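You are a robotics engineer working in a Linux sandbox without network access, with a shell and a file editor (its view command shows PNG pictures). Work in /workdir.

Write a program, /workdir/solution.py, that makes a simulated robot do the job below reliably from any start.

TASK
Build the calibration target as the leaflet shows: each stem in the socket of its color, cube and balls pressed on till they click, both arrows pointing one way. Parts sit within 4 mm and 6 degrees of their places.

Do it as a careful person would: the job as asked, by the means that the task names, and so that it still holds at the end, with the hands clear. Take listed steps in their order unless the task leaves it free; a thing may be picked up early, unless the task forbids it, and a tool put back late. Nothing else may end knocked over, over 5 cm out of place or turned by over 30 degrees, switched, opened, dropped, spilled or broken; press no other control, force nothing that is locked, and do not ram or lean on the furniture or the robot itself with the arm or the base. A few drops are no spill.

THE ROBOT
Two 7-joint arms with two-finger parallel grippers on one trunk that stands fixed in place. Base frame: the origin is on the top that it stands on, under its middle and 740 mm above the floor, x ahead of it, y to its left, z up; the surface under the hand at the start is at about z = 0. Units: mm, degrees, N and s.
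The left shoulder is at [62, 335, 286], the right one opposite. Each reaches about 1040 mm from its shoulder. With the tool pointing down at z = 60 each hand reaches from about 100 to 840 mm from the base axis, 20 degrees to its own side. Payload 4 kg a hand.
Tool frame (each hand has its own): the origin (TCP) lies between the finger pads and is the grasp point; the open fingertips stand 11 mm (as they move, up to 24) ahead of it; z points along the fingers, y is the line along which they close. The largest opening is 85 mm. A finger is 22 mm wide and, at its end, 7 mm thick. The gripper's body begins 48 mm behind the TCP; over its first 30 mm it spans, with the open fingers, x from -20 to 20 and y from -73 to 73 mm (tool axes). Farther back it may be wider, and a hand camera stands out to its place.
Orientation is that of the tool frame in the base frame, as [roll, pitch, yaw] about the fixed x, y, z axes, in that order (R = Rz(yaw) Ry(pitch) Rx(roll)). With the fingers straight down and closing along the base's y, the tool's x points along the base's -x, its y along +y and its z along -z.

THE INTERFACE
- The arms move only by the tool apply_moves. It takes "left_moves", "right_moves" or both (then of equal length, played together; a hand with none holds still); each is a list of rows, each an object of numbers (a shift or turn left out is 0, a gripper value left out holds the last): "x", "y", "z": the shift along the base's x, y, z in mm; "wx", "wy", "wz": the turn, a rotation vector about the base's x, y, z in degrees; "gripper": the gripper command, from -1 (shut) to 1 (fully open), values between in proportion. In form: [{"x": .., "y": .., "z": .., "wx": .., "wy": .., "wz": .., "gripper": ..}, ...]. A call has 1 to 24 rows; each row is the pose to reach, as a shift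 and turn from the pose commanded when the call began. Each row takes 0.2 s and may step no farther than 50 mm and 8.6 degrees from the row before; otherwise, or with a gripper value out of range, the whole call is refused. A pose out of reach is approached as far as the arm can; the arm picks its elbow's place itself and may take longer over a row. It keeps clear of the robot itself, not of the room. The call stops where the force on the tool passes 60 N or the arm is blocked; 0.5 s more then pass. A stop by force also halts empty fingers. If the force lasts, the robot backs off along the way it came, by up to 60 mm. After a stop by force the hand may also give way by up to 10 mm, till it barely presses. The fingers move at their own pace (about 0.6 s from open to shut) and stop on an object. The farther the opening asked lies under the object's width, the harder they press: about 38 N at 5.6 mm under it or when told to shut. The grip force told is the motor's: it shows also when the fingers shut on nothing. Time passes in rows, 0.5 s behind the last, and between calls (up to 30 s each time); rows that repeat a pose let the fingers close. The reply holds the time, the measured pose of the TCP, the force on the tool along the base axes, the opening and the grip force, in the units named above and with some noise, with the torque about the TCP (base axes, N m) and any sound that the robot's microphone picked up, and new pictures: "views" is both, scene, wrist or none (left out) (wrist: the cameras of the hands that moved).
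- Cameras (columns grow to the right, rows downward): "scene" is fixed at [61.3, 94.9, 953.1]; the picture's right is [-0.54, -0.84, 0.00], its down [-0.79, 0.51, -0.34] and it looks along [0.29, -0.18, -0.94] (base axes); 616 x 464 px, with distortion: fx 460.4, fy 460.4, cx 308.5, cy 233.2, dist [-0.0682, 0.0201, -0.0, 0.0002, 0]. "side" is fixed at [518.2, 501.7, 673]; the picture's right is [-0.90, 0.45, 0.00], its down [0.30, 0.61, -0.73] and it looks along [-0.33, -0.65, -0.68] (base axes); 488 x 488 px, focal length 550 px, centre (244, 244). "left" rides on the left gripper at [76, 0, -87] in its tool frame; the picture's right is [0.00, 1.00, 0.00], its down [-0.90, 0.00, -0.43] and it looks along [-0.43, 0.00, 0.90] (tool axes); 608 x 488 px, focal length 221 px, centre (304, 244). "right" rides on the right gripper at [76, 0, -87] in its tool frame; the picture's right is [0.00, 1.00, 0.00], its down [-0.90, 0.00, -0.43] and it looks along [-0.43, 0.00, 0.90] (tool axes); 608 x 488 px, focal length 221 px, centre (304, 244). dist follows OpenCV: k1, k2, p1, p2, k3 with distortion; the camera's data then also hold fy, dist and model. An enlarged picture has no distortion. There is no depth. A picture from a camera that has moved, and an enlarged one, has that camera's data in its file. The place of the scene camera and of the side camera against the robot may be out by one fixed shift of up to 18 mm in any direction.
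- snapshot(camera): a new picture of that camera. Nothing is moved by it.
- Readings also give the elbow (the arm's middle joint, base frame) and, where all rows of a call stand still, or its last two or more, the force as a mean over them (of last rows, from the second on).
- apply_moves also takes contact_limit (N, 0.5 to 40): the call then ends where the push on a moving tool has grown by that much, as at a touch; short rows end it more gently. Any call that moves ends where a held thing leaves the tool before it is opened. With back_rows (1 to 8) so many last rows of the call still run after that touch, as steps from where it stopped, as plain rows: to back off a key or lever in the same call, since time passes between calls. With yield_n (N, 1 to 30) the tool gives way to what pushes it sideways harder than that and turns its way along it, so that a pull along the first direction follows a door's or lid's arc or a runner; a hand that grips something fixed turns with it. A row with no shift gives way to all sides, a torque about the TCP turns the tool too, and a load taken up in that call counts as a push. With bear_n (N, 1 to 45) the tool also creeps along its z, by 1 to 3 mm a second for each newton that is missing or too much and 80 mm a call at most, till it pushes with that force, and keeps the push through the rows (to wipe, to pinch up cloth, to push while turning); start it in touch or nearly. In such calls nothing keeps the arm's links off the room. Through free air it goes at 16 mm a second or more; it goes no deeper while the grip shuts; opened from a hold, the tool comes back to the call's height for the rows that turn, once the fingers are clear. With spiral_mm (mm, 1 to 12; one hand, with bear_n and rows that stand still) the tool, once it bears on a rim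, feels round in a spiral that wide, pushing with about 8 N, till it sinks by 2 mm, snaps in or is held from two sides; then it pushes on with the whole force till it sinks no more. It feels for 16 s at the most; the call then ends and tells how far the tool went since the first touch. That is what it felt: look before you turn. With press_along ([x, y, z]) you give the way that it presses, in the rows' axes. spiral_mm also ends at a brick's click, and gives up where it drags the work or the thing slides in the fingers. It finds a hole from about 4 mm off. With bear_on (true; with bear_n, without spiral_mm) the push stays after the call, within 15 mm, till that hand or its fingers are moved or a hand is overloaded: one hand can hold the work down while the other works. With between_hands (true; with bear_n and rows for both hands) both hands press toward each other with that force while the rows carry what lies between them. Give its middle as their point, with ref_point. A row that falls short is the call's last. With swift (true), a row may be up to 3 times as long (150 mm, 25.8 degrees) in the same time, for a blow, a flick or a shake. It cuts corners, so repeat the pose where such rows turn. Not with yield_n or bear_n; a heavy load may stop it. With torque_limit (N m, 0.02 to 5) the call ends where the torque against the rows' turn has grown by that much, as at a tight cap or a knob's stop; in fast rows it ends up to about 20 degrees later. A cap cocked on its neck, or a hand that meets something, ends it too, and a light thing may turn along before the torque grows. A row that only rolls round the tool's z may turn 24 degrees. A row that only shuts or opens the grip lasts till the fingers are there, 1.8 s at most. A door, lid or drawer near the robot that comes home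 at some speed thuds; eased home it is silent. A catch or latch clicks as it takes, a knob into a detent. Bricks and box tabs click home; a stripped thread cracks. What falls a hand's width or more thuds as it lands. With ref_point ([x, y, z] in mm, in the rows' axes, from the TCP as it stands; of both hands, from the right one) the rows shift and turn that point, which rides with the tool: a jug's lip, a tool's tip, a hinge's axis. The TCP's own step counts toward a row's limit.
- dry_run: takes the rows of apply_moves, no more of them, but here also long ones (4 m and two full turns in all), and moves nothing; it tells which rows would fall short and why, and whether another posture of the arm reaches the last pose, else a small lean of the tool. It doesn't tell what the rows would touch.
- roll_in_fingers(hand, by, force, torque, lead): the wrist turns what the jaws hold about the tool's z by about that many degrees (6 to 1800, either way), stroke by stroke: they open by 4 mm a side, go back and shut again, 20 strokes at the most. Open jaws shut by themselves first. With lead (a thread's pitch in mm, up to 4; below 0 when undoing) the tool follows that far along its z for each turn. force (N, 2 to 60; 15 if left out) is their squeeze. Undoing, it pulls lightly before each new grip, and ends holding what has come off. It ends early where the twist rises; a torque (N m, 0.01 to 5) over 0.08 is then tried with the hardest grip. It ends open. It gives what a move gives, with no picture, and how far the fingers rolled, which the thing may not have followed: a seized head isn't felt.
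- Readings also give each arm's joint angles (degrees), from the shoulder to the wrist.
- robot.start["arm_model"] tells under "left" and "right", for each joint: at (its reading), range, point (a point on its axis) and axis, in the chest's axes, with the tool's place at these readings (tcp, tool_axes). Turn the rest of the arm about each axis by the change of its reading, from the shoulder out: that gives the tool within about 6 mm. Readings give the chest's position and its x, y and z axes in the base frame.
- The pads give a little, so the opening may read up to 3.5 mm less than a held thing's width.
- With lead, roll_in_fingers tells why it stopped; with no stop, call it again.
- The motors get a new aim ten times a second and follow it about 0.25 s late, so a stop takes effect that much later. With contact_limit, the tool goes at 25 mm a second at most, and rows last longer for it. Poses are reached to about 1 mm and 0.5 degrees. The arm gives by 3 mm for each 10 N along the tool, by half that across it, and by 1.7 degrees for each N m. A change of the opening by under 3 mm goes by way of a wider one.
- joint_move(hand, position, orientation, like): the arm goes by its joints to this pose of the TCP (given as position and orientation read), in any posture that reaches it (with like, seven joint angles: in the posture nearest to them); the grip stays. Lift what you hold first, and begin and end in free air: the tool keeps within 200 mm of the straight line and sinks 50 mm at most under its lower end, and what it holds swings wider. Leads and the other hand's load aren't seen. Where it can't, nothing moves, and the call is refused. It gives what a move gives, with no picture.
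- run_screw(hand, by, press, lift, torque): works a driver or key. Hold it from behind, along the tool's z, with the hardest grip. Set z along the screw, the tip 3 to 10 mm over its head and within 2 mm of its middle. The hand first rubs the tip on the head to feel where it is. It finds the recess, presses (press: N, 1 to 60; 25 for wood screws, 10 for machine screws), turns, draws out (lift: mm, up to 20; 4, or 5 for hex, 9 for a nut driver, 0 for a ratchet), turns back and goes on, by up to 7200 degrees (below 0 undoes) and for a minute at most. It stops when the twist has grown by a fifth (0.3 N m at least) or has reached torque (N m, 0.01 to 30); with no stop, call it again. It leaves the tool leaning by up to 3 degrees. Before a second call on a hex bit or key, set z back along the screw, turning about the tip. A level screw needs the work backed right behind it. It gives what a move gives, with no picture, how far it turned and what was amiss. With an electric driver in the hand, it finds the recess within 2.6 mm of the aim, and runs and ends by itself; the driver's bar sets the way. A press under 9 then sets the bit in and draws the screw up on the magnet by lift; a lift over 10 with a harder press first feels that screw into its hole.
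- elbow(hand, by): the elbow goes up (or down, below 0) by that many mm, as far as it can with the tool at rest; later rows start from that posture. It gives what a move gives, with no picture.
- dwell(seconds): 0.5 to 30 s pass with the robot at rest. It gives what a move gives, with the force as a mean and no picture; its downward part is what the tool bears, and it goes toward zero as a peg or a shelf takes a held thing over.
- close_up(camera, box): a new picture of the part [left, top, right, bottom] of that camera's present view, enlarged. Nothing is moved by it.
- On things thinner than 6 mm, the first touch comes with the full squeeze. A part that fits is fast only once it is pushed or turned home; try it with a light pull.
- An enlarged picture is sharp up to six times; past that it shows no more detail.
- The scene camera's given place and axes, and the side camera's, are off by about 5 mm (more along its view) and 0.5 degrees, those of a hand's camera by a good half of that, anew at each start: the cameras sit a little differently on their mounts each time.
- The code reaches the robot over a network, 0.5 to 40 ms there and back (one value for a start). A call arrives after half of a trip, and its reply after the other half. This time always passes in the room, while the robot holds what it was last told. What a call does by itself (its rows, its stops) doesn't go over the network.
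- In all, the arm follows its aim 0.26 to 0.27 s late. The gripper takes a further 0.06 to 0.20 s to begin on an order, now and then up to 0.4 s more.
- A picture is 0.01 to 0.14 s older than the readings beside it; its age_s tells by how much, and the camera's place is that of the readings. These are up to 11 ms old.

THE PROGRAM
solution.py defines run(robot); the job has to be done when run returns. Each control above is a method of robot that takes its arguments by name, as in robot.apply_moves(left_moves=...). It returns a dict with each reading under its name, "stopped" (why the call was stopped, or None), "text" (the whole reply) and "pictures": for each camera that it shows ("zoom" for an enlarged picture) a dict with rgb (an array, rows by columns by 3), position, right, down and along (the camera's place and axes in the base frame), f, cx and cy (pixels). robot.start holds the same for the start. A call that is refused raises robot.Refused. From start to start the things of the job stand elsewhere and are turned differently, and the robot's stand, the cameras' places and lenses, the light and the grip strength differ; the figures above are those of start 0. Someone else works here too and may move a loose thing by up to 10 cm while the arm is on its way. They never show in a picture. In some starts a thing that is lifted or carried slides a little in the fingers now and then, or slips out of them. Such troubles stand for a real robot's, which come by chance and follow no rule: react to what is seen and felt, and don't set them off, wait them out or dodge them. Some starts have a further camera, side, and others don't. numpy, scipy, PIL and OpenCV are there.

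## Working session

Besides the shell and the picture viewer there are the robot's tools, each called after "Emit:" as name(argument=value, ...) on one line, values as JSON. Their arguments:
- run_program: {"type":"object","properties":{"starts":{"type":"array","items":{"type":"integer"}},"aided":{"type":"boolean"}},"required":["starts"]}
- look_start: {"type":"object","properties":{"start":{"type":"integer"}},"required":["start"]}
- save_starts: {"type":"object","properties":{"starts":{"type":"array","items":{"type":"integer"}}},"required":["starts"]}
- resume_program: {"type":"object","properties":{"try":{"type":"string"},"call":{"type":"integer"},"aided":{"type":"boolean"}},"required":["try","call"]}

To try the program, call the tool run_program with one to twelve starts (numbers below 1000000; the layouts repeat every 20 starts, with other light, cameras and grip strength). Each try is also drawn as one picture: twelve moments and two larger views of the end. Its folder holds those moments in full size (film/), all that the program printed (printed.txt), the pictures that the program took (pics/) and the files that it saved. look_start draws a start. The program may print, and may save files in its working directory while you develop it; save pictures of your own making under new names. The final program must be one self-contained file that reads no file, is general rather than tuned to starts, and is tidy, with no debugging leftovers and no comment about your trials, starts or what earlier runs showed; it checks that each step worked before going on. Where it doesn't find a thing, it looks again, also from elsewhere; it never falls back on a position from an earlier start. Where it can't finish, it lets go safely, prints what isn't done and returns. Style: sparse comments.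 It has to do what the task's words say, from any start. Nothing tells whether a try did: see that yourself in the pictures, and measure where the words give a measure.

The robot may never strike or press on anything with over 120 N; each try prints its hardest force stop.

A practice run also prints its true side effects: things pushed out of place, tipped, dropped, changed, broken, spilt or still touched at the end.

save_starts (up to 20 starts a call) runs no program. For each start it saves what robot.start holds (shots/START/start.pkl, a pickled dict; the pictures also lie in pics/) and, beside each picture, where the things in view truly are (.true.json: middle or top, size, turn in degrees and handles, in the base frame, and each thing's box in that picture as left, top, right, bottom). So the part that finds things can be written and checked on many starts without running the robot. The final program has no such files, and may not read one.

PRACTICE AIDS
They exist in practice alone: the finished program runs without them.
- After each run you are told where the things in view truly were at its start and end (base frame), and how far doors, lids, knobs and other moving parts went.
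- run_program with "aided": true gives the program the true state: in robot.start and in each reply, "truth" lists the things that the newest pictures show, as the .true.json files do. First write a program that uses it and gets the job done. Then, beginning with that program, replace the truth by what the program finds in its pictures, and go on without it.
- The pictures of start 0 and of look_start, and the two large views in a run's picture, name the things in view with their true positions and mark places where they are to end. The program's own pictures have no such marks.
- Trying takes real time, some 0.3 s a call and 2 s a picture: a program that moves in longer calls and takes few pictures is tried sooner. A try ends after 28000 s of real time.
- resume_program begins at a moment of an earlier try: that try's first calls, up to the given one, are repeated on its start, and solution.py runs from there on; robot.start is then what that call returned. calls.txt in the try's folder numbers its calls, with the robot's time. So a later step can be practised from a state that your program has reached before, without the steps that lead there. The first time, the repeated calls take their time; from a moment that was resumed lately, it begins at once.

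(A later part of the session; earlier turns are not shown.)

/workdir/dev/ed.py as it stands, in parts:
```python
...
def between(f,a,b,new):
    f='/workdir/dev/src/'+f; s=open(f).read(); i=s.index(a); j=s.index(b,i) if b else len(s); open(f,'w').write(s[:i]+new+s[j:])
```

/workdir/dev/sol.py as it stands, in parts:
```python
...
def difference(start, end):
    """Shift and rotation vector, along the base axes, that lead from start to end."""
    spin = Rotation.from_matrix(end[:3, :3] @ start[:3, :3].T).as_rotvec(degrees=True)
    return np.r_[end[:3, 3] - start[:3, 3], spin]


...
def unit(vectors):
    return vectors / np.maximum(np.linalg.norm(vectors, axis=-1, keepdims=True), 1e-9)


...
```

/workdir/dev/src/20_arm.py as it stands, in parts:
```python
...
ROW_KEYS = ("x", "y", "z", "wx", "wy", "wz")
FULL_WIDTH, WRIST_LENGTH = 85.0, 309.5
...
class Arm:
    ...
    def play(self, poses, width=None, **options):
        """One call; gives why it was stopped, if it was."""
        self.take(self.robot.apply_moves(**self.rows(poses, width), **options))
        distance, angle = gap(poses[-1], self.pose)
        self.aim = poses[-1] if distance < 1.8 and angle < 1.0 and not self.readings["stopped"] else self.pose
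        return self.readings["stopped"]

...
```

```bash
cd /workdir/dev; cat src/40_job.py
```

```text
# ---------------------------------------------------------------- the job

VANTAGES = [(390, 170, 0), (300, 70, -20), (420, 330, 50), (350, 20, -70), (260, 60, 50), (480, 170, 0)]
FEELERS = [(0, 0), (0, 0), (1.2, 0), (-1.2, 0), (0, 1.2), (0, -1.2)]
ATTEMPTS = 8


def alike(arm, grasp, others):
    """Whether any of the other pairs of arm and grasp is about the same."""
    return any(arm is other and gap(grasp, frame)[0] < 25 and gap(grasp, frame)[1] < 20 for other, frame in others)


class Job:
    def __init__(self, robot):
        self.robot = robot
        readings = dict(robot.start)
        self.table = table_outline([Overview(View(readings["pictures"][name])) for name in ("scene", "left", "right")])
        self.arms = [Arm(robot, name, readings, self.over_table) for name in ("left", "right")]
        self.stems = [Stem(colour) for colour in STEM_LENGTH]
        self.parts = [Cube(), *self.stems, *map(Ball, reversed(self.stems))]
        self.base = None
        self.clutter = np.zeros((0, 4))
        self.vantages = cycle(VANTAGES)
        self.mistaken = []
        self.survey_due = True

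    # Getting about

    def over_table(self, tool):
        """Draws a pose toward the trunk until the hand is clear of any wall at the table's edge."""
        for share in np.arange(1, 0.7, -0.02):
            point = share * tool[:2, 3]
            if cv2.pointPolygonTest(self.table, point.tolist(), True) > 105:
                break
        return pose((*point, tool[2, 3]), tool[:3, :3])

    def obstacles(self, but=None):
        columns = [self.clutter] + [part.columns() for part in self.parts
                                    if part is not but and part.pose is not None and not part.arm]
        if self.base is not None:
            sockets = [(*apply(self.base, (x, y, 0))[:2], SOCKET_RADIUS, SOCKET_TOP) for x, y in SOCKETS.values()]
            columns += [sockets, [(*self.base[:2, 3], DISC_RADIUS, DISC_TOP), (*self.base[:2, 3], 10, PEG_TOP)]]
        return np.vstack(columns)

    def extent(self, arm):
        """Points on the hand and on what it holds, in the tool frame."""
        loads = [apply(part.held, part.hull()) for part in self.parts if part.arm is arm]
        return np.vstack([hand_points(min(arm.width, FULL_WIDTH)), *loads])

    def safe_height(self, arm, waypoints):
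        points, columns, height = self.extent(arm), self.obstacles(), 0.0
        for start, end in zip(waypoints, waypoints[1:]):
            twist = arm.twist(start, end)
            for share in np.linspace(0, 1, int(gap(start, end)[0] / 20 + abs(twist) / 15) + 2):
                tool = blend(start, end, share, twist)
                height = max(height, tool[2, 3] + headroom(apply(tool, points), columns, 25.0) + 22)
        return height

    def route(self, arm, target, above=0.0):
        """Waypoints over everything to above the target, from where the arm can go down to it."""
        for via in ([], [self.over_table(hand_pose((400, 120 * arm.side, 0), -30 * arm.side))]):
            height = self.safe_height(arm, [arm.aim, *via, target])
            way = [raised(frame, height) for frame in (arm.aim, *via, shift(z=above) @ target)]
            if arm.can_follow(way + [target]):
                return way
        return None

    def follow(self, arm, way, width=None):
        for frame in way:
            if max(gap(arm.aim, frame)) > 1.5:
                arm.move(frame, width=width)

    def travel(self, arm, target):
        self.make_room(arm)
        way = self.route(arm, target)
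        if way is None:
            raise Trouble(f"the {arm.name} arm finds no way")
        self.follow(arm, way + [target])

    def make_room(self, arm=None):
        """Parks every arm but that one."""
        for other in self.arms * 2:
            if other is not arm and not other.parked:
                with suppress(Trouble):
                    self.follow(other, self.route(other, other.park) or [])
                if not other.parked or other.wound_up:
                    other.swing_to_park()

    def lower(self, arm, target):
        """Straight down; near anything the arm goes slowly and stops at a touch."""
        room = headroom(apply(target, self.extent(arm)), self.obstacles()) + 6
        if arm.aim[2, 3] > target[2, 3] + room + 10:
            arm.move(shift(z=max(room, 0)) @ target, 30.0)
        else:
            self.follow(arm, [raised(target, arm.aim[2, 3])])
        if room > 0:
            arm.move(target, 5.0, contact_limit=7)

    # Finding things

    def survey(self):
        """Looks over the table, from other places each time."""
        self.make_room()
        overviews = [Overview(View(self.robot.snapshot(camera="scene")["pictures"]["scene"]))]
        x, y, yaw = next(self.vantages)
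        for arm in self.arms:
            with suppress(Trouble):
                self.travel(arm, self.over_table(hand_pose((x, y * arm.side, 370), yaw * arm.side)))
                overviews.append(Overview(arm.look()))
        seen = [find_base([overview]) for overview in overviews]
        if seen[0] is not None and any(frame is not None for frame in seen[1:]):
            offset = np.mean([frame[:3, 3] for frame in seen[1:] if frame is not None], 0) - seen[0][:3, 3]
            overviews[0].view.frame = pose(np.clip(offset, -25, 25)) @ overviews[0].view.frame
        base = find_base(overviews)
        if base is not None and (self.base is None or gap(base, self.base)[0] > 10 or gap(base, self.base)[1] > 8):
            self.set_base(base)
        self.assign(overviews)
        self.clutter = clutter(overviews)
        known = [(part.pose, 42) for part in self.parts if part.pose is not None and not part.arm]
        for frame, radius in known + [(self.base, DISC_RADIUS + 15)] * (self.base is not None):
            near = np.linalg.norm(self.clutter[:, :2] - frame[:2, 3], axis=1) < radius
            self.clutter[near, 3] = np.minimum(self.clutter[near, 3], HOLDER_TOP if frame[2, 3] > 3 else 0)
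        self.clutter = self.clutter[self.clutter[:, 3] > 0]
        self.survey_due = False

    def assign(self, overviews):
        loose = [part for part in self.parts if not part.done and not part.arm]
        for part in loose:
            part.pose = None
        for part in loose:
            taken = [other.pose for other in loose if other.pose is not None]
            found = [frame for frame in part.find(overviews) if all(gap(frame, other)[0] > 20 for other in taken)]
            part.pose = min(found, key=lambda frame: sum(gap(frame, other)[0] < 25 for other in self.mistaken),
                            default=None)

    def set_base(self, base):
        for part in self.parts:
            if part.done:
                part.pose = base @ inverse(self.base) @ part.pose
        self.base = base

    def base_outline(self, eye):
        return base_outline(eye, [stem.colour for stem in self.stems if not stem.done])

    def calibrate(self, arm):
        """Finds how the hand's camera sits, from three looks at the base."""
        views = []
        bearing = heading(self.base[:3, 3] - arm.shoulder)
        for wind, back, height in ((85, 60, 190), (0, 0, 135), (-85, 30, 150)):
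            self.travel(arm, hand_pose(self.base[:3, 3] + height * Z, bearing + wind * arm.side) @ shift(x=-back))
            if not views:
                self.check_base(arm, 5.0)
            views.append(arm.look(self.base[:3, 3] + 20 * Z, 105))

        def place(values, view):
            return view.frame @ inverse(view.frame @ nudge(values[:6])) @ self.base @ flat(values[6:8], values[8])

        def misses(values):
            return np.ravel([view.project(apply(place(values, view), corners)) - view.project(apply(frame, corners))
                             for view, frame in zip(views, seen)])

        corners = np.c_[list(SOCKETS.values()), [SOCKET_TOP] * 4]
        seen = [search(view, self.base_outline, [self.base], (5, 5, 5, 0, 0, 3), 18, 3)[0] for view in views]
        spread = np.array([5, 5, 5, 0.6, 0.6, 0.6, 10, 10, 5])
        values, support = fit(views, self.base_outline, place, spread, 2.0, solve(misses, 0 * spread, spread, 1e3, 1))
        if support < 0.7:
            raise Trouble("the base is not seen clearly")
        arm.mount = arm.mount @ nudge(values[:6])
        self.set_base(self.base @ flat(values[6:8], values[8]))

    def check_base(self, arm, reach=3.0):
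        """Updates the base from where the hand is; gives whether it has stayed in its place."""
        view, spread = arm.look(), (5, 5, 0, 0, 0, 3)
        base, support = locate([view], self.base_outline, self.base, spread, reach)
        guess = find_base([Overview(view)]) if support < 0.6 else None
        if guess is not None:
            base, support = max((base, support), locate([view], self.base_outline, guess, spread, 5.0),
                                key=lambda found: found[1])
        if support < 0.3:
            self.survey_due = True
            raise Trouble("the base is not where it was")
        stayed = max(gap(base, self.base)) < 5
        self.set_base(base)
        return stayed

    def inspect(self, arm, part):
        """Finds the part again from close by."""
        view, expected = arm.look(), part.pose
        found = sorted(part.find([Overview(view)]), key=lambda frame: gap(frame, expected)[0])
        for guess in sorted(found[:3] + [expected], key=lambda frame: gap(frame, expected)[0] > 25):
            frame, support = part.resting(view, guess)
            if support > 0.45 and gap(frame, expected)[0] < 150:
                frame, support = part.resting(part.close_up(arm, frame), frame)
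            if support > 0.55 and gap(frame, expected)[0] < 150:
                part.pose = frame
                if gap(frame, expected)[0] < 25:
                    return
                self.survey_due = True
                raise Trouble("it has been moved")
        self.mistaken.append(expected)
        part.pose = None
        raise Trouble("not found where it was expected")

    # Choosing how to hold a part

    def cost(self, arm, tool, part, columns):
        strain = arm.strain(tool)
        if strain == math.inf:
            return strain
        return strain + crowding(apply(tool, hand_points(part.opening)), columns)

    def placings(self, arm, part, held):
        """The hand's poses with the part on its seat and their costs, the best first."""
        columns = self.obstacles(part)
        tools = [self.base @ part.seat @ turn(z=spin) @ inverse(held) for spin in part.spins]
        costs = [(self.cost(arm, tool, part, columns) + abs(arm.twist(arm.aim, tool)) / 5, tool) for tool in tools]
        return sorted((entry for entry in costs if entry[0] < math.inf), key=lambda entry: entry[0])

    def plan(self, part):
        """The arm, the grasp and the way to it."""
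        columns, options = self.obstacles(part), []
        for arm in self.arms:
            known = {}
            for grasp in part.grasps():
                cost = self.cost(arm, grasp, part, columns)
                held = inverse(grasp) @ part.pose
                key = tuple(np.round(held[:3, 2], 1)) if len(part.spins) > 1 else held.tobytes()
                if cost < math.inf and key not in known:
                    known[key] = self.placings(arm, part, held)
                if cost < math.inf and known[key]:
                    cost += known[key][0][0] + max(abs(arm.twist(arm.aim, grasp)), gap(arm.aim, grasp)[1]) / 3
                    cost += 60 * arm.parked + 2000 * alike(arm, grasp, part.failed_grasps)
                    options.append((cost, arm, grasp, known[key]))
        blocked = []
        for _, arm, grasp, placings in sorted(options, key=lambda option: option[0]):
            if not alike(arm, grasp, blocked):
                self.make_room(arm)
                way = self.route(arm, grasp, 65.0)
                if way and any(self.route(arm, tool) for _, tool in placings[:6:2]):
                    return arm, grasp, way
                blocked.append((arm, grasp))
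        self.mistaken.append(part.pose)
        part.pose = None
        raise Trouble("out of reach")

    # Taking and fitting a part

    def approach(self, part):
        """Brings an open hand round the part, once a look from above it has confirmed the plan."""
        watched = []
        for _ in range(5):
            arm, grasp, way = self.plan(part)
            try:
                if alike(arm, grasp, watched[-1:]) or len(watched) > 2 and arm is watched[-1][0]:
                    self.follow(arm, [] if alike(arm, grasp, watched[-1:]) else way)
                    self.lower(arm, grasp)
                    arm.settle(grasp)
                    return arm
                self.follow(arm, way, part.opening)
                if abs(arm.width - part.opening) > 5:
                    arm.grip(part.opening)
                room = headroom(apply(grasp, self.extent(arm)), self.obstacles(), 25.0)
                self.follow(arm, [shift(z=max(65.0, room + 22)) @ grasp])
            except Trouble:
                part.failed_grasps.append((arm, grasp))
                raise
            self.inspect(arm, part)
            watched.append((arm, grasp))
        raise Trouble("no grasp suits it")

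    def fetch(self, part):
        arm = self.approach(part)
        arm.grip(0)
        if not -4 < arm.width - part.width < 2.5:
            raise Trouble(f"the fingers closed to {arm.width:.0f} mm")
        frame, support = locate([part.close_up(arm, part.pose)], part.shown, part.pose, np.minimum(part.slack, 0.6),
                                1.5, pose(apply(part.pose, part.hold * Z)))
        if support < 0.3:
            raise Trouble("it does not lie right between the fingers")
        part.arm, part.held, part.home = arm, inverse(arm.pose) @ frame, frame
        arm.move(shift(z=25) @ arm.aim, 10.0)

    def bring(self, part):
        """Carries the part over its seat; gives the hand's pose with the part seated."""
        arm = part.arm
        for _ in range(3):
            ways = ((self.route(arm, tool, part.stroke + 30), tool) for _, tool in self.placings(arm, part, part.held))
            way, tool = next((option for option in ways if option[0]), (None, None))
            if way is None:
                raise Trouble("its seat is out of reach")
            self.follow(arm, way)
            if self.check_base(arm):
                return self.seated_pose(part, self.base @ part.seat, tool)
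        raise Trouble("the base does not stay in one place")

    @staticmethod
    def seated_pose(part, seat, near):
        tool = seat @ inverse(part.held)
        spin = twist_between(tool, near) if len(part.spins) > 1 else 0
        return seat @ turn(z=spin) @ inverse(part.held)

    def measure_held(self, part, view, touched):
        """A part may have slid down in the fingers; after a touch its height is known instead."""
        tool = part.arm.pose
        guess = tool @ part.held
        pads = pose(apply(guess, part.hold * Z)) @ turn(z=heading(tool[:3, 1]) - 90)
        spread = (1.0, 0.4, 0.3, 0.3, 0.5, 0.4) if touched else (0.2, 0.4, 0.8, 0.3, 0.5, 0.4)
        slides = np.arange(-6, 6.1, 1.5)[:, None] * X if touched else np.arange(-18, 6.1, 1.5)[:, None] * Z
        guesses = [pads @ pose(slide) @ turn(y=pitch) @ inverse(pads) @ guess
                   for pitch, slide in product(np.arange(-15, 15.1, 1.5), slides)]
        fits = [locate([view], part.outline, frame, spread, 1.5, pads)
                for frame in [guess] + likeliest(view, part.outline, guesses, 0.8, 4)]
        frame, support = max(fits, key=lambda found: found[1] + 0.08 * (found is fits[0]))
        part.held = inverse(tool) @ frame
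        return support

    def align(self, part, tool, touched=False):
        """Sees the part and its seat in one picture."""
        arm, seat = part.arm, self.base @ part.seat
        self.lower(arm, shift(z=part.stroke + (10 if touched else 24)) @ tool)
        top = apply(arm.pose @ part.held, part.height * Z)
        view = arm.look((apply(seat, part.stroke * Z) + top) / 2, max(part.seat_view, 0.4 * part.height))
        self.measure_held(part, view, touched)
        if isinstance(part, Ball):
            stem = part.stem
            frame, support = locate([view], stem.shown, self.base @ stem.seat, (1, 1, 0, 0.6, 0.6, 0), 2.5)
            seat = pose(apply(frame, (stem.height - PIN_LENGTH) * Z))
        else:
            frame, support = locate([view], self.base_outline, self.base, (1, 1, 0, 0, 0, 0.3))
            seat = frame @ part.seat
        return self.seated_pose(part, seat, tool)

    def press(self, part, tool):
        """Gives whether the part went home. It is pushed hard only once it is well inside."""
        arm = part.arm
        arm.snapped = False
        for force, depth in ((9, part.stroke + 10), (20, 14), (35, 22)):
            arm.push(depth, force)
            left = arm.pose[2, 3] - tool[2, 3]
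            if arm.snapped or not part.clicks and left < 2.5:
                return True
            if left > part.stroke - 4.5:
                break
        return left < 1.5

    def mount(self, part):
        arm = part.arm
        tool = self.align(part, self.bring(part))
        for feeler in FEELERS:
            above = pose((*apply(turn(z=heading(tool[:3, 1]) - 90), (*feeler, 0))[:2], part.stroke + 3.5)) @ tool
            arm.move(above, 5.0, contact_limit=7)
            arm.settle(above)
            if self.press(part, tool):
                return
            self.check_hold(part)
            short = arm.pose[2, 3] - tool[2, 3] - part.stroke + 0.5
            if short > -4:
                part.held = inverse(tool) @ shift(z=-short) @ tool @ part.held
            tool = self.align(part, shift(z=max(short, 0)) @ tool, True)
        self.put_back(part)
        raise Trouble("it does not go in")

    def check_hold(self, part):
        if part.arm.width < part.width - 5:
            part.arm = part.pose = None
            raise Trouble("it slipped out of the fingers")

    def release(self, part):
        arm = part.arm
        part.pose = arm.pose @ part.held
        arm.play([shift(z=1.5) @ arm.aim] * 2)
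        arm.grip(part.opening)
        part.arm = None
        arm.move(shift(z=60) @ arm.pose, 20.0)

    def put_back(self, part):
        arm = part.arm
        above = shift(z=part.stroke + 4) @ part.home @ inverse(part.held)
        self.travel(arm, shift(z=25) @ above)
        self.lower(arm, above)
        arm.settle(above)
        arm.push(part.stroke + 12, 6)
        self.release(part)
        part.pose = part.home

    def seated(self, arm, part):
        """Whether the part is seen on its seat; in doubt the hand looks from other sides."""
        bearing = heading(self.base[:3, 3] - arm.shoulder)
        for wind in (None, 0, 80, -80):
            with suppress(Trouble):
                if wind is not None:
                    top = apply(self.base @ part.seat, part.height * Z)
                    self.travel(arm, hand_pose((*top[:2], 215), bearing + wind) @ shift(x=-30))
                    self.check_base(arm)
                seat = self.base @ part.seat
                frame, support = locate([part.close_up(arm, seat)], part.shown, seat, part.play, 2.5)
                if support > 0.55 and max(gap(seat, frame)) < 3.5:
                    return True
        return False

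    def recover(self, part):
        """Frees the hands after a step has failed."""
        for arm in self.arms:
            if not arm.parked:
                arm.grip(0 if arm is part.arm else part.opening)
                with suppress(Trouble):
                    if arm is part.arm:
                        self.check_hold(part)
                with suppress(Trouble):
                    arm.move(raised(arm.aim, self.safe_height(arm, [arm.aim, arm.aim])), 20.0)

    def fit_part(self, part):
        for _ in range(ATTEMPTS):
            try:
                if part.pose is None or self.survey_due:
                    self.survey()
                if part.pose is None:
                    raise Trouble("not seen")
                if not part.arm:
                    self.fetch(part)
                arm = part.arm
                self.mount(part)
                self.release(part)
                if not self.seated(arm, part):
                    part.pose = None
                    raise Trouble("not seen on its seat")
                part.pose, part.done = self.base @ part.seat, True
                print(f"{part.name}: in place")
                return True
            except Trouble as trouble:
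                print(f"{part.name}: {trouble}")
                self.recover(part)
        if part.arm:
            with suppress(Trouble):
                self.put_back(part)
        return False

    def prepare(self):
        for arm in self.arms:
            arm.swing_to_park()
        waiting = list(self.arms)
        for _ in range(ATTEMPTS):
            try:
                self.survey()
                if self.base is None:
                    raise Trouble("not seen")
                while waiting:
                    self.calibrate(waiting[-1])
                    waiting.pop()
                return True
            except Trouble as trouble:
                print(f"base: {trouble}")
        return False

    def run(self):
        if self.prepare():
            for part in self.parts:
                if not self.fit_part(part):
                    break
        self.make_room()
        missing = [part.name for part in self.parts if not part.done]
        print("Not done: " + ", ".join(missing) if missing else "The target is built.")


def run(robot):
    Job(robot).run()
```

```bash
cd /workdir/dev; cat src/80_debug.py src/90_record.py build.sh sumry.sh ed.py replay.py viz.py t10.py tr.py; ls ../runs; cat e7.py
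```

```text
# ---- dev only
import builtins as _bi
np.set_printoptions(precision=1, suppress=True, linewidth=200)
_NOW = [0.0]
_LOG = open('log.txt', 'w')
def _log(*a): _bi.print('  [%.0f]' % _NOW[0], *a, file=_LOG, flush=True)
def print(*a):
    _bi.print('[%.0f]' % _NOW[0], *a, file=_LOG, flush=True)
    if not str(a[0]).endswith('in place'): _bi.print(*a)
def _p(T): return 'None' if T is None else '(%.1f %.1f %.1f y%.1f l%.1f)' % (*T[:3, 3], heading(T[:3, 0]), lean(T) if lean(T) < 115 else 180 - lean(T))
def _wrap(cls, name, after):
    f = getattr(cls, name)
    def g(*a, **k):
        r = f(*a, **k); after(r, *a, **k); return r
    setattr(cls, name, g)
def _take(r, arm, reply):
    _NOW[0] = reply['time']
    extra = [l for l in reply['text'].split('\n') if l and not l.startswith(('time', 'left_', 'right_', 'chest', 'left joints', 'right joints', 'stops so far'))]
    extra = [e[:110] if 'changed by as much' not in e else 'TOUCH' for e in extra]
    if extra or reply['stopped']: _log(arm.name, _p(arm.pose), 'F', np.array(reply[arm.name + '_wrist_force']), 'w', arm.width, reply['stopped'] if not extra else extra)
_wrap(Arm, 'take', _take)
_wrap(Arm, 'swing_to_park', lambda r, a: _log('swing', a.name, _p(a.pose), np.round(a.readings[a.name + '_joint angles'])))
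_wrap(Job, 'survey', lambda r, j: _log('survey base', _p(j.base), *[p.name[:3] + _p(p.pose).replace('.0', '') for p in j.parts if not p.done]))
_wrap(Job, 'calibrate', lambda r, j, a: _log('calib', a.name, difference(CAMERA_MOUNT, a.mount), _p(j.base), _SUP[-1]))
_wrap(Job, 'plan', lambda r, j, p: _log('plan', p.name, r[0].name, _p(r[1]), 'height %.0f' % r[2][-1][2, 3], 'via' * (len(r[2]) > 2)))
_wrap(Job, 'inspect', lambda r, j, a, p: _log('inspect', _p(p.pose), 'sup', _SUP[-6:], 'TRUE', _true(p, p.pose)))
_wrap(Job, 'fetch', lambda r, j, p: _log('fetched', difference(p.pose, p.home), 'sup', _SUP[-3:], 'w', p.arm.width, 'TRUE', _true(p, p.home)))
_wrap(Job, 'check_base', lambda r, j, *a: _log('base', _p(j.base), r, 'sup', _SUP[-1:]))
_wrap(Job, 'align', lambda r, j, p, t, *a: _log('align', _p(r), 'change', difference(t, r), 'sup', _SUP[-1:]))
_wrap(Job, 'press', lambda r, j, p, t: _log('press', r, difference(t, p.arm.pose)))
_wrap(Job, 'seated', lambda r, j, a, p: _log('seated', r, _SUP[-1], difference(j.base @ p.seat, _LAST[0])))
_SUP = []
_LAST = [None]
_fit = fit
def fit(*a, **k):
    r = _fit(*a, **k); _SUP.append(round(float(r[1]), 2)); return r
_locate = locate
def locate(*a, **k):
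    r = _locate(*a, **k); _LAST[0] = r[0]; return r
_TRUTH = []
def _true(part, T):
    c = apply(T, part.height / 2 * Z)
    name = 'marker ball' if isinstance(part, Ball) else 'code cube' if isinstance(part, Cube) else part.name
    t = min((t for t in _TRUTH if t['name'] == name), key=lambda t: np.linalg.norm(c - t['centre']), default=None)
    return None if t is None else (np.array(t['centre']) - c, t['tilt'])
_mh = Job.measure_held
def _measure(j, part, view, *a):
    old = part.held.copy(); n = len(_SUP); r = _mh(j, part, view, *a); tool = part.arm.pose
    t = _true(part, tool @ old); c = part.height / 2 * Z
    _log('held moved', apply(part.held, c) - apply(old, c), difference(old, part.held)[3:], 'sup', _SUP[n:], 'TRUE', t and (t[0] @ tool[:3, :3], t[1]))
    return r
Job.measure_held = _measure


import pickle as _pk, time as _tm, traceback as _tb
np.set_printoptions(precision=1, suppress=True, linewidth=200)
class _Rec:
    def __init__(s, robot):
        s._r = robot; s.Refused = robot.Refused; s.start = robot.start; s._f = open('rec.pkl', 'wb'); s._put('start', {}, robot.start)
    def _put(s, name, kw, r):
        if isinstance(r, dict):
            r = dict(r); r['pictures'] = {c: {k: v for k, v in p.items() if k != 'rgb'} for c, p in r.get('pictures', {}).items()}
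        _pk.dump((name, kw, r), s._f); s._f.flush()
    def __getattr__(s, name):
        def f(**kw):
            try: r = getattr(s._r, name)(**kw)
            except s.Refused as e:
                s._put(name, kw, str(e)); raise
            if 'truth' in r: globals()['_TRUTH'] = r['truth']
            s._put(name, kw, r); return r
        return f
_run = run
def run(robot):
    t = _tm.time()
    try: _run(_Rec(robot))
    finally: print('real seconds %.0f' % (_tm.time() - t))
#!/bin/bash
# build.sh [files...]  -> solution.py ; no args = final program + recorder ; "final" = final program alone
cd /workdir
if [ "$1" = final ]; then cat dev/src/[0-5]*.py > solution.py
elif [ $# = 0 ]; then cat dev/src/[0-5]*.py dev/src/8*.py dev/src/90_record.py > solution.py
else cat dev/src/[0-5]*.py "$@" dev/src/90_record.py > solution.py; fi
cat dev/src/[0-5]*.py > dev/sol.py
python3 -m py_compile solution.py
#!/bin/bash
# sumry.sh RUN : the unusual lines of each log
for d in /workdir/runs/$1*; do echo "== $d"; grep -vE '^  \[[0-9]+\] (swing|survey|base|calib|plan|inspect|fetched|held|align|seated True|press True)|in place$|(snap., |\[).TOUCH.\]$' $d/log.txt | cut -c1-190; grep -E 'held moved' $d/log.txt | python3 -c "
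import sys,re
for l in sys.stdin:
    v=[abs(float(x)) for x in re.findall(r'-?\d+\.\d*',l.split('sup')[0])]
    t=[abs(float(x)) for x in re.findall(r'-?\d+\.\d*',l.split('TRUE')[1])]
    if max(v)>0.9 or max(t+[0])>1.4: print(l.strip()[:170])"; done
def sub(f,a,b):
    f='/workdir/dev/src/'+f; s=open(f).read(); assert s.count(a)==1,(f,a,s.count(a)); open(f,'w').write(s.replace(a,b))
def between(f,a,b,new):
    f='/workdir/dev/src/'+f; s=open(f).read(); i=s.index(a); j=s.index(b,i) if b else len(s); open(f,'w').write(s[:i]+new+s[j:])
"""replay(run): runs the run's own solution.py on its recorded replies; FITS lists (time, views, outline, result pose, support, caller)."""
import pickle,glob,types,io,contextlib,sys,os,numpy as np
from PIL import Image
class End(BaseException): pass
def records(run):
    d=glob.glob(f'/workdir/runs/{run:03d}_*')[0] if isinstance(run,int) else run
    f=open(d+'/rec.pkl','rb'); out=[]
    while True:
        try: out.append(pickle.load(f))
        except EOFError: break
    nums=sorted({os.path.basename(p).split('_')[0] for p in glob.glob(d+'/pics/*.png')}); k=0
    for n,kw,r in out:
        if isinstance(r,dict) and r.get('pictures'):
            for c,p in r['pictures'].items(): p['file']=f'{d}/pics/{nums[k]}_{c}.png' if k<len(nums) else None
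            k+=1
    return d,out
def load(r):
    for p in r.get('pictures',{}).values():
        if 'rgb' not in p: p['rgb']=np.array(Image.open(p['file']).convert('RGB'))
    return r
class Fake:
    class Refused(Exception): pass
    def __init__(s,recs,until): s.recs=recs; s.i=0; s.start=load(recs[0][2]); s.until=until; s.time=0
    def __getattr__(s,name):
        def f(**kw):
            s.i+=1
            if s.i>=len(s.recs) or s.time>s.until: raise End
            n,k,r=s.recs[s.i]
            if n!=name: print('DIVERGED',s.i,n,name,file=sys.stderr); raise End
            if isinstance(r,str): raise s.Refused(r)
            s.time=r.get('time',s.time); return load(r)
        return f
def replay(run,until=1e9,src=None,quiet=True):
    d,recs=records(run); text=open(src or d+'/solution.py').read().split('import pickle as _pk')[0]
    m=types.ModuleType('m'); exec(compile(text,'solution','exec'),m.__dict__)
    R=Fake(recs,until); m.FITS=[]; m.VIEWS=[]; loc=m.locate; vi=m.View.__init__
    def locate(views,outline,guess,*a,**k):
        r=loc(views,outline,guess,*a,**k)
        m.FITS.append(types.SimpleNamespace(t=R.time,call=R.i,view=views[0],outline=outline,guess=guess,pose=r[0],sup=r[1],by=sys._getframe(1).f_code.co_name,args=a)); return r
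    def init(s,pic,*a,**k):
        vi(s,pic,*a,**k)
        if not any(pic is p for p in R.start['pictures'].values()): s.t=R.time; s.file=pic.get('file'); m.VIEWS.append(s)
    m.locate=locate; m.View.__init__=init; m.job=m.Job(R); m.R=R
    with contextlib.redirect_stdout(io.StringIO()) if quiet else contextlib.nullcontext():
        try: m.job.run()
        except End: pass
    return m
import sys,pickle,os
from sol import *
from PIL import Image
np.set_printoptions(precision=2,suppress=True,linewidth=200)
def overlay(view,rows,out=None,col=(255,0,255),s=1):
    im=cv2.resize(view.rgb,None,fx=s,fy=s,interpolation=cv2.INTER_CUBIC) if out is None else out
    im=im.copy()
    for u in view.project(rows[:,:3]):
        if np.abs(u).max()<5000: cv2.circle(im,tuple(np.round(((u+.5)*s-.5)*8).astype(int)),8,col,-1,cv2.LINE_AA,3)
    return im
def show(view,outline,T,**k): return overlay(view,placed(T,outline(apply(inverse(T),view.eye))),**k)
def sheet(ims,cols=3,name='m.png',scale=1):
    if scale!=1: ims=[cv2.resize(i,None,fx=scale,fy=scale,interpolation=cv2.INTER_AREA) for i in ims]
    w=max(i.shape[1] for i in ims);h=max(i.shape[0] for i in ims)
    W=np.zeros((h*((len(ims)+cols-1)//cols),w*cols,3),np.uint8)
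    for k,i in enumerate(ims): W[k//cols*h:k//cols*h+i.shape[0],k%cols*w:k%cols*w+i.shape[1]]=i
    Image.fromarray(W).save('/workdir/dev/'+name)
def oldview(f,m):
    d=pickle.load(open(f,'rb'));c=d['pic'];tool=pose(d['pose'][d['cam']][0],View.given_frame(c)[:3,:3]@CAMERA_AXES.T)
    v=View(c,tool@shift(76.3+m[0],m[1],-86.7+m[2])@turn(*m[3:])@pose(axes=CAMERA_AXES)); v.tool=tool; return v
def kept(f):
    d=pickle.load(open(f,'rb')); return View(d,d['frame'])
from viz import *
from replay import *
import sys
# usage: t10.py dir t0 t1 [by]  -> best fit per view
m=replay('/workdir/runs/'+sys.argv[1],float(sys.argv[3])+1)
best={}
for f in m.FITS:
    if float(sys.argv[2])<=f.t<=float(sys.argv[3]):
        k=(id(f.view),f.by,getattr(f.outline,'__name__',''))
        if k not in best or f.sup>best[k].sup: best[k]=f
ims=[]
for f in best.values():
    if len(sys.argv)>4 and sys.argv[4] not in f.by+f.outline.__name__: continue
    im=show(f.view,f.outline,f.pose); cv2.putText(im,'%.0f %s %.2f'%(f.t,f.by,f.sup),(5,22),0,.7,(0,255,255),2); ims.append(im)
    print(f.t,f.by,f.sup,f.pose[:3,3])
sheet(ims[:12],4 if len(ims)>6 else 3,scale=.66 if len(ims)>6 else .8)
import json,glob,pickle,numpy as np
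def truth(n):
    out=[];
    for f in sorted(glob.glob(f'/workdir/shots/{n}/pics/*.true.json')):
        j=json.load(open(f)); j=j if isinstance(j,list) else j['things']
        for t in j:
            if not any(t['name']==o['name'] and np.allclose(t['centre'],o['centre'],atol=2) for o in out): out.append(t)
    return out
def start(n): return pickle.load(open(f'/workdir/shots/{n}/start.pkl','rb'))
002_start15
003_start15
004_start15
005_start15
006_start15
007_start15
008_start15
009_start15
010_start0
011_start0
011_start1
011_start2
011_start3
012_start2
012_start3
013_start10
013_start11
013_start4
013_start5
013_start6
013_start7
013_start8
013_start9
014_start4
015_start4

def run(robot):
    rd = dict(robot.start)
    robot.start.setdefault("arm_model", {n: {"point": [0, (62, 335 * s, 0)]} for n, s in (("left", 1), ("right", -1))})
    arm = Arm(robot, "left", rd, lambda t: t)
    for h in (130, 200, 303):
      for n in (3, 6, 12):
        a = raised(arm.aim, h); b = hand_pose((223, -65, h), -172)
        print(h, n, robot.dry_run(**arm.rows([a] + [blend(a, b, (k + 1) / n, -182) for k in range(n)] + [hand_pose((223, -65, 66), -172)]))["text"][:130])
```

```bash
cd /workdir; ls runs/013_start7 runs/013_start7/film runs/013_start4; tail -40 runs/013_start7/log.txt | cut -c1-220; cat runs/013_start4/log.txt | cut -c1-220 | head -30
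```

```text
runs/013_start4:
calls.txt
film
film.png
log.txt
pics
printed.txt
rec.pkl
solution.py

runs/013_start7:
calls.txt
film
film.png
log.txt
pics
printed.txt
rec.pkl
solution.py

runs/013_start7/film:
00_0s.png
01_23s.png
02_59s.png
03_83s.png
04_120s.png
05_152s.png
06_216s.png
07_267s.png
08_354s.png
09_410s.png
10_461s.png
11_504s.png
  [297] held moved [ 0. -0. -0.] [-0.  0.  0.] sup [0.93, 0.93, 0.83, 0.38, 0.57] TRUE (array([ 0.2,  0.5, -0.5]), 0)
  [297] align (325.6 -50.9 139.7 y-91.3 l0.2) change [ 0.4  0.2 -0.   0.  -0.   0. ] sup [0.91]
  [303] left (326.0 -51.2 139.8 y-91.4 l0.1) F [-1.2 -0.6  0.7] w 24.2 ['heard: snap', 'TOUCH']
  [303] press True [ 0.4 -0.3  0.1 -0.2  0.  -0.1]
  [307] seated True 0.9 [0.2 0.2 0.8 0.1 0.2 0. ]
[307] ball on the green stem: in place
  [307] plan ball on the blue stem left (387.5 -135.0 27.5 y-90.0 l0.0) height 186 
  [311] inspect (385.2 -134.5 0.0 y-0.0 l0.0) sup [0.87, 0.6, 0.95, 0.95, 0.41, 0.35] TRUE (array([-0.2, -0.5,  0.5]), 0)
  [311] plan ball on the blue stem left (385.2 -134.5 27.5 y-90.0 l0.0) height 93 
  [320] fetched [ 0.5 -0.2  0.  -0.  -0.  -0. ] sup [0.41, 0.35, 0.86] w 17.1 TRUE (array([0.4, 4.7, 3.5]), 0)
  [323] base (358.5 10.2 -0.0 y103.2 l0.0) True sup [0.62]
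  [324] held moved [-0.   0.  12.3] [ 0.  -1.5  0. ] sup [0.25, 0.43, 0.4, 0.31, 0.4] TRUE (array([-5.1,  0. , 22.9]), 0)
  [324] align (417.9 -25.0 171.6 y-92.0 l1.5) change [ 0.1  0.9 12.3 -1.5  0.1  0. ] sup [0.64]
  [326] left (416.9 -25.5 190.1 y-92.2 l1.1) F [ 0.1 -0.6 -0.1] w 17.1 ['TOUCH']
[326] ball on the blue stem: the left arm was stopped: stopped in row 4 (left hand): the force on the tool changed by as much as was asked; the commanded pose now lies on the row's line, as far along as the tool got
  [330] left (419.0 11.0 308.6 y-91.9 l1.1) F [2.8 1.8 1.2] w 0.1 ['heard: thud, thud', 'stopped in row 3 (left hand): the held thing left the tool; the commanded pose is now the measured one']
  [336] swing left (420.5 380.0 380.3 y-90.0 l0.2) [-11.   7.  -3.  86.   0.  88.  98.]
  [346] survey base (358.5 10.2 -0.0 y103.2 l0.0) bal(457.5 -27.5 0 y0 l0)
  [346] plan ball on the blue stem right (457.5 -27.5 27.5 y150.0 l0.0) height 293 
[353] ball on the blue stem: not found where it was expected
  [373] survey base (358.5 10.2 -0.0 y103.2 l0.0) bal(432.5 90 0 y0 l0)
  [373] plan ball on the blue stem right (432.5 90.0 27.5 y45.0 l0.0) height 293 
[380] ball on the blue stem: not found where it was expected
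  [396] survey base (358.5 10.2 -0.0 y103.2 l0.0) bal(265 55 0 y0 l0)
  [396] plan ball on the blue stem right (265.0 55.0 27.5 y-30.0 l0.0) height 293 
[402] ball on the blue stem: not found where it was expected
  [425] survey base (358.5 10.2 -0.0 y103.2 l0.0) bal(330 -112.5 0 y0 l0)
  [425] plan ball on the blue stem right (330.0 -112.5 27.5 y-45.0 l0.0) height 293 
[430] ball on the blue stem: not found where it was expected
  [448] survey base (358.5 10.2 -0.0 y103.2 l0.0) bal(372.5 115 0 y0 l0)
  [448] plan ball on the blue stem right (372.5 115.0 27.5 y75.0 l0.0) height 293 
[454] ball on the blue stem: not found where it was expected
  [471] survey base (358.5 10.2 -0.0 y103.2 l0.0) bal(240 -10 0 y0 l0)
  [471] plan ball on the blue stem right (240.0 -10.0 27.5 y0.0 l0.0) height 293 
[476] ball on the blue stem: not found where it was expected
  [494] survey base (358.5 10.2 -0.0 y103.2 l0.0) bal(305 -85 0 y0 l0)
  [494] plan ball on the blue stem right (305.0 -85.0 27.5 y60.0 l0.0) height 293 
[499] ball on the blue stem: not found where it was expected
[504] Not done: ball on the blue stem
[504] real seconds 344
  [5] swing left (419.6 379.9 379.8 y-89.8 l0.2) [-10.   7.  -2.  86.   0.  87.  98.]
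  [9] swing right (419.7 -380.3 379.9 y90.0 l0.2) [-10.   7.  -2.  86.   0.  88.  98.]
  [18] survey base (227.5 -62.5 0.0 y-172.0 l0.0) cub(197.5 -280 0 y7.5 l0) blu(227.5 152.5 6 y0 l0) gre(182.5 242.5 6 y0 l0) yel(252.5 110 6 y0 l0) red(210 200 6 y0 l0) bal(330 -282.5 0 y0 l0) bal(275 -202.5 0 y0 l0) ba
  [26] base (223.5 -65.9 0.0 y-171.6 l0.0) False sup [0.78]
  [33] calib right [-0.9 -0.5  3.   0.1  0.3  0.2] (223.5 -65.2 0.0 y-171.8 l0.0) 0.95
  [43] base (222.9 -64.1 -0.0 y-172.0 l0.0) True sup [0.99]
  [50] calib left [ 0.6  0.9 -0.3 -0.1 -0.1 -0.1] (223.4 -65.2 -0.0 y-171.9 l0.0) 0.94
  [50] plan cube left (197.5 -280.0 32.0 y7.5 l0.0) height 97 
  [55] inspect (194.2 -275.5 -0.0 y9.9 l0.0) sup [0.99, 0.83, 0.99, 0.99, 0.76, 0.75] TRUE (array([-0.2, -0.5,  0. ]), 0)
  [55] plan cube left (194.2 -275.5 32.0 y9.9 l0.0) height 97 
  [63] fetched [-0.3 -0.6  0.   0.  -0.  -0.3] sup [0.76, 0.75, 0.99] w 40.0 TRUE (array([ 0.1,  0.2, 26. ]), 0)
[63] cube: its seat is out of reach
[65] cube: its seat is out of reach
[67] cube: its seat is out of reach
[69] cube: its seat is out of reach
[70] cube: its seat is out of reach
[72] cube: its seat is out of reach
[74] cube: its seat is out of reach
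[76] cube: its seat is out of reach
  [85] left (193.3 -276.9 31.6 y9.6 l0.4) F [-1.3  0.3 -0.6] w 40.0 ['TOUCH']
[96] Not done: cube, blue stem, green stem, yellow stem, red stem, ball on the red stem, ball on the yellow stem, ball on the green stem, ball on the blue stem
[96] real seconds 88
```

View /workdir/dev/scenes0.png

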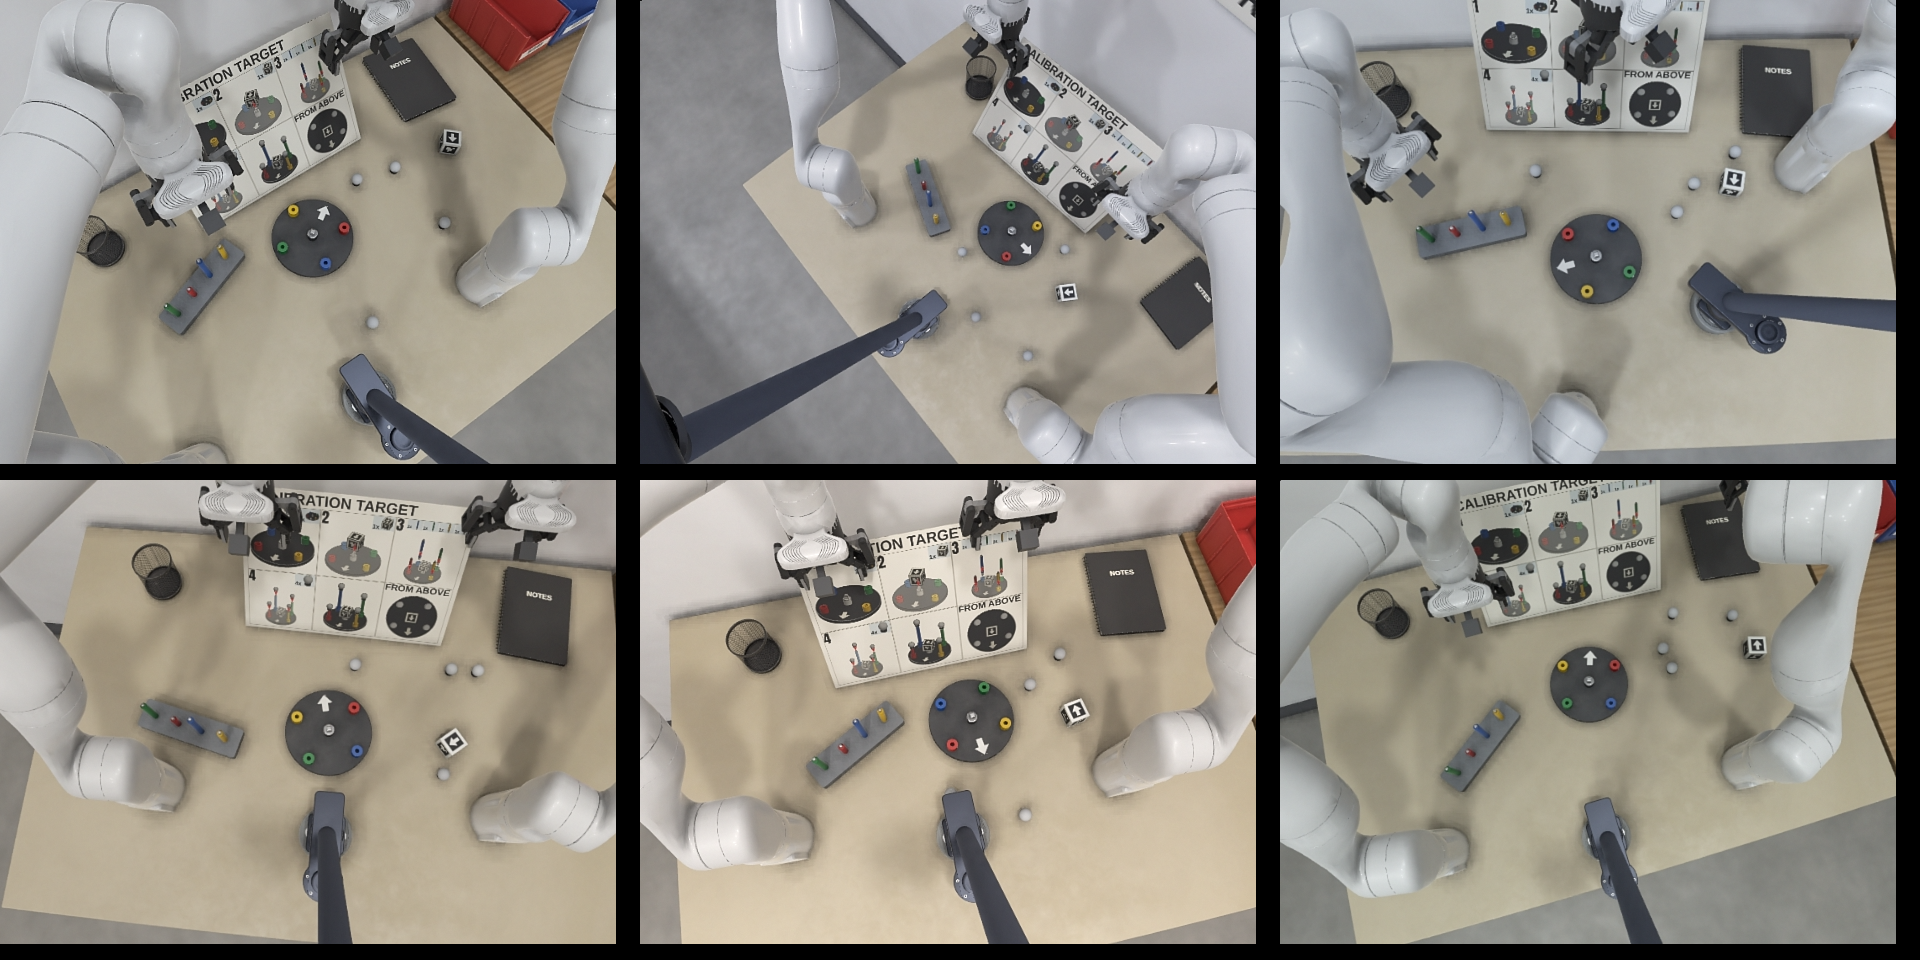

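```bash
cd /workdir; head -c 600 runs/015_start4/calls.txt; echo; wc -l runs/015_start4/calls.txt; tail -12 runs/015_start4/calls.txt | cut -c1-150; cat runs/015_start4/printed.txt | cut -c1-200; grep -n "" runs/013_start4/calls.txt | sed -n 60,90p | cut -c1-120
```

```text
1 1.7 s apply_moves
2 4.6 s joint_move
3 5.9 s apply_moves
4 9.0 s joint_move
5 9.0 s snapshot
6 9.0 s dry_run
7 12.2 s apply_moves
8 12.2 s snapshot
9 12.2 s dry_run
10 15.3 s apply_moves
11 15.3 s dry_run
12 18.5 s apply_moves
13 18.5 s snapshot
14 22.6 s dry_run
15 24.9 s apply_moves
16 26.4 s apply_moves
17 26.4 s snapshot
18 26.5 s close_up
19 26.5 s dry_run
20 29.6 s apply_moves
21 29.6 s close_up
22 29.7 s dry_run
23 32.8 s apply_moves
24 32.8 s close_up
25 33.2 s dry_run
26 35.0 s apply_moves
27 37.5 s apply_moves
28 37.5 s dry_run
29 41.9 s apply_moves
30 43.4 s apply_moves
31 43.4 s 
64 runs/015_start4/calls.txt
53 61.8 s apply_moves
54 61.8 s close_up
55 63.4 s apply_moves
56 63.4 s dry_run
57 63.4 s dry_run
58 63.4 s dry_run
59 63.4 s dry_run
60 63.5 s dry_run
61 63.5 s dry_run
62 63.5 s dry_run
63 63.5 s dry_run
64 63.5 s dry_run
130 3 left hand would fall short: row 4, 5 (row 4: the arm would meet the robot's body; short by 9.0 mm and 36.0 degrees; another postur
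130 6 left hand would fall short: row 7, 8 (row 7: the arm would meet the robot's body; short by 4.0 mm and 35.0 degrees; another postur
130 12 left hand would fall short: row 13, 14 (row 13: the arm would meet the robot's body; short by 2.0 mm and 34.0 degrees; another pos
200 3 left hand would fall short: row 4, 5 (row 4: the arm would meet the robot's body; short by 9.0 mm and 37.0 degrees; another postur
200 6 left hand would fall short: row 7, 8 (row 7: the arm would meet the robot's body; short by 4.0 mm and 36.0 degrees; another postur
200 12 left hand would fall short: row 13, 14 (row 13: the arm would meet the robot's body; short by 2.0 mm and 36.0 degrees; another pos
303 3 left hand would fall short: row 4, 5 (row 4: the arm would meet the robot's body; short by 9.0 mm and 38.0 degrees; another postur
303 6 left hand would fall short: row 7, 8 (row 7: the arm would meet the robot's body; short by 4.0 mm and 37.0 degrees; another postur
303 12 left hand would fall short: row 13, 14 (row 13: the arm would meet the robot's body; short by 2.0 mm and 36.0 degrees; another pos
60:60 65.2 s dry_run
61:61 65.2 s dry_run
62:62 66.2 s apply_moves
63:63 66.9 s apply_moves
64:64 66.9 s dry_run
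65:65 67.0 s dry_run
66:66 67.9 s apply_moves
67:67 68.7 s apply_moves
68:68 68.7 s dry_run
69:69 68.7 s dry_run
70:70 69.7 s apply_moves
71:71 70.4 s apply_moves
72:72 70.4 s dry_run
73:73 70.5 s dry_run
74:74 71.4 s apply_moves
75:75 72.2 s apply_moves
76:76 72.2 s dry_run
77:77 72.2 s dry_run
78:78 73.2 s apply_moves
79:79 73.9 s apply_moves
80:80 74.0 s dry_run
81:81 74.0 s dry_run
82:82 74.9 s apply_moves
83:83 75.7 s apply_moves
84:84 75.7 s dry_run
85:85 75.8 s dry_run
86:86 76.7 s apply_moves
87:87 77.5 s apply_moves
88:88 77.5 s dry_run
89:89 78.6 s apply_moves
90:90 79.7 s apply_moves
```

```bash
cd /workdir/dev; python3 - <<'E'
from ed import *
between('20_arm.py','    def rows(self, poses, width=None):','    def play(', '''    def rows(self, poses, width=None):
        grip = {} if width is None else {"gripper": float(np.clip(2 * width / FULL_WIDTH - 1, -1, 1))}
        rows, spin = [], np.zeros(3)
        for frame in poses:
            step = difference(self.aim, frame)
            # A turn past half a round must go on the same way.
            step[3:] = spin = min(step[3:], step[3:] - 360 * unit(step[3:]), key=lambda way: np.linalg.norm(way - spin))
            rows.append(dict(zip(ROW_KEYS, step.tolist()), **grip))
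        return {f"{self.name}_moves": rows}

''')
E
./build.sh e7.py
```

```text
cat: e7.py: No such file or directory
```

Emit:
resume_program(try="013_start4", call=55, aided=true)

```text
start 4: the program crashed; ended at 63 s after 0 calls; force stops 0; side effects: target cube is still touched; picture: runs/016_start4/film.png
truly, at the start (base frame, mm): target base middle [223.0, -65.0, 23.0], turned -82.0 degrees; green stem middle [181.0, 240.0, 58.0], turned -60.0 degrees; red stem middle [206.0, 197.0, 38.0], turned -60.0 degrees; blue stem middle [231.0, 154.0, 68.0], turned -60.0 degrees; yellow stem middle [256.0, 110.0, 48.0], turned -60.0 degrees; marker ball middle [14.0, -127.0, 16.0], turned -32.0 degrees; marker ball middle [82.0, 7.0, 16.0], turned 57.0 degrees; marker ball middle [328.0, -281.0, 16.0], turned -91.0 degrees; marker ball middle [273.0, -202.0, 16.0], turned 44.0 degrees; code cube middle [194.0, -276.0, 20.0], turned 100.0 degrees; leaflet middle [450.0, -6.0, 133.0], turned -89.0 degrees; pen pot middle [455.0, 350.0, 49.0], turned -90.0 degrees; stem holder middle [219.0, 175.0, 11.0], turned -60.0 degrees; notebook middle [455.0, -470.0, 7.0], turned -96.0 degrees
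truly, at the end (base frame, mm): target base middle [223.0, -65.0, 23.0], turned -82.0 degrees; green stem middle [181.0, 240.0, 58.0], turned -60.0 degrees; red stem middle [206.0, 197.0, 38.0], turned -60.0 degrees; blue stem middle [231.0, 154.0, 68.0], turned -60.0 degrees; yellow stem middle [256.0, 110.0, 48.0], turned -60.0 degrees; marker ball middle [14.0, -127.0, 16.0], turned -32.0 degrees; marker ball middle [82.0, 7.0, 16.0], turned 57.0 degrees; marker ball middle [328.0, -281.0, 16.0], turned -91.0 degrees; marker ball middle [273.0, -202.0, 16.0], turned 44.0 degrees; code cube middle [194.0, -276.0, 46.0], turned 99.0 degrees; notebook middle [455.0, -470.0, 7.0], turned -96.0 degrees; leaflet middle [450.0, -6.0, 133.0], turned -89.0 degrees
real seconds 0
Traceback (most recent call last):
  File "solution.py", line 1321, in run
    try: _run(_Rec(robot))
         ~~~~^^^^^^^^^^^^^
  File "solution.py", line 1298, in run
    Job(robot).run()
    ~~~^^^^^^^
  File "solution.py", line 849, in __init__
    self.table = table_outline([Overview(View(readings["pictures"][name])) for name in ("scene", "left", "right")])
                                              ~~~~~~~~~~~~~~~~~~~~^^^^^^
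KeyError: 'scene'
```

```bash
cd /workdir; dev/build.sh dev/e7.py
```

```text
(no output)
```

Emit:
resume_program(try="013_start4", call=55, aided=true)

```text
start 4: the program ran to its end; ended at 64 s after 9 calls; force stops 0; side effects: target cube is still touched; picture: runs/017_start4/film.png
truly, at the start (base frame, mm): target base middle [223.0, -65.0, 23.0], turned -82.0 degrees; green stem middle [181.0, 240.0, 58.0], turned -60.0 degrees; red stem middle [206.0, 197.0, 38.0], turned -60.0 degrees; blue stem middle [231.0, 154.0, 68.0], turned -60.0 degrees; yellow stem middle [256.0, 110.0, 48.0], turned -60.0 degrees; marker ball middle [14.0, -127.0, 16.0], turned -32.0 degrees; marker ball middle [82.0, 7.0, 16.0], turned 57.0 degrees; marker ball middle [328.0, -281.0, 16.0], turned -91.0 degrees; marker ball middle [273.0, -202.0, 16.0], turned 44.0 degrees; code cube middle [194.0, -276.0, 20.0], turned 100.0 degrees; leaflet middle [450.0, -6.0, 133.0], turned -89.0 degrees; pen pot middle [455.0, 350.0, 49.0], turned -90.0 degrees; stem holder middle [219.0, 175.0, 11.0], turned -60.0 degrees; notebook middle [455.0, -470.0, 7.0], turned -96.0 degrees
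truly, at the end (base frame, mm): target base middle [223.0, -65.0, 23.0], turned -82.0 degrees; green stem middle [181.0, 240.0, 58.0], turned -60.0 degrees; red stem middle [206.0, 197.0, 38.0], turned -60.0 degrees; blue stem middle [231.0, 154.0, 68.0], turned -60.0 degrees; yellow stem middle [256.0, 110.0, 48.0], turned -60.0 degrees; marker ball middle [14.0, -127.0, 16.0], turned -32.0 degrees; marker ball middle [82.0, 7.0, 16.0], turned 57.0 degrees; marker ball middle [328.0, -281.0, 16.0], turned -91.0 degrees; marker ball middle [273.0, -202.0, 16.0], turned 44.0 degrees; code cube middle [193.0, -276.0, 46.0], turned 99.0 degrees; notebook middle [455.0, -470.0, 7.0], turned -96.0 degrees; leaflet middle [450.0, -6.0, 133.0], turned -89.0 degrees
130 3 every row is in reach
130 6 every row is in reach
130 12 every row is in reach
200 3 every row is in reach
200 6 every row is in reach
200 12 every row is in reach
303 3 every row is in reach
303 6 every row is in reach
303 12 every row is in reach
real seconds 1
```

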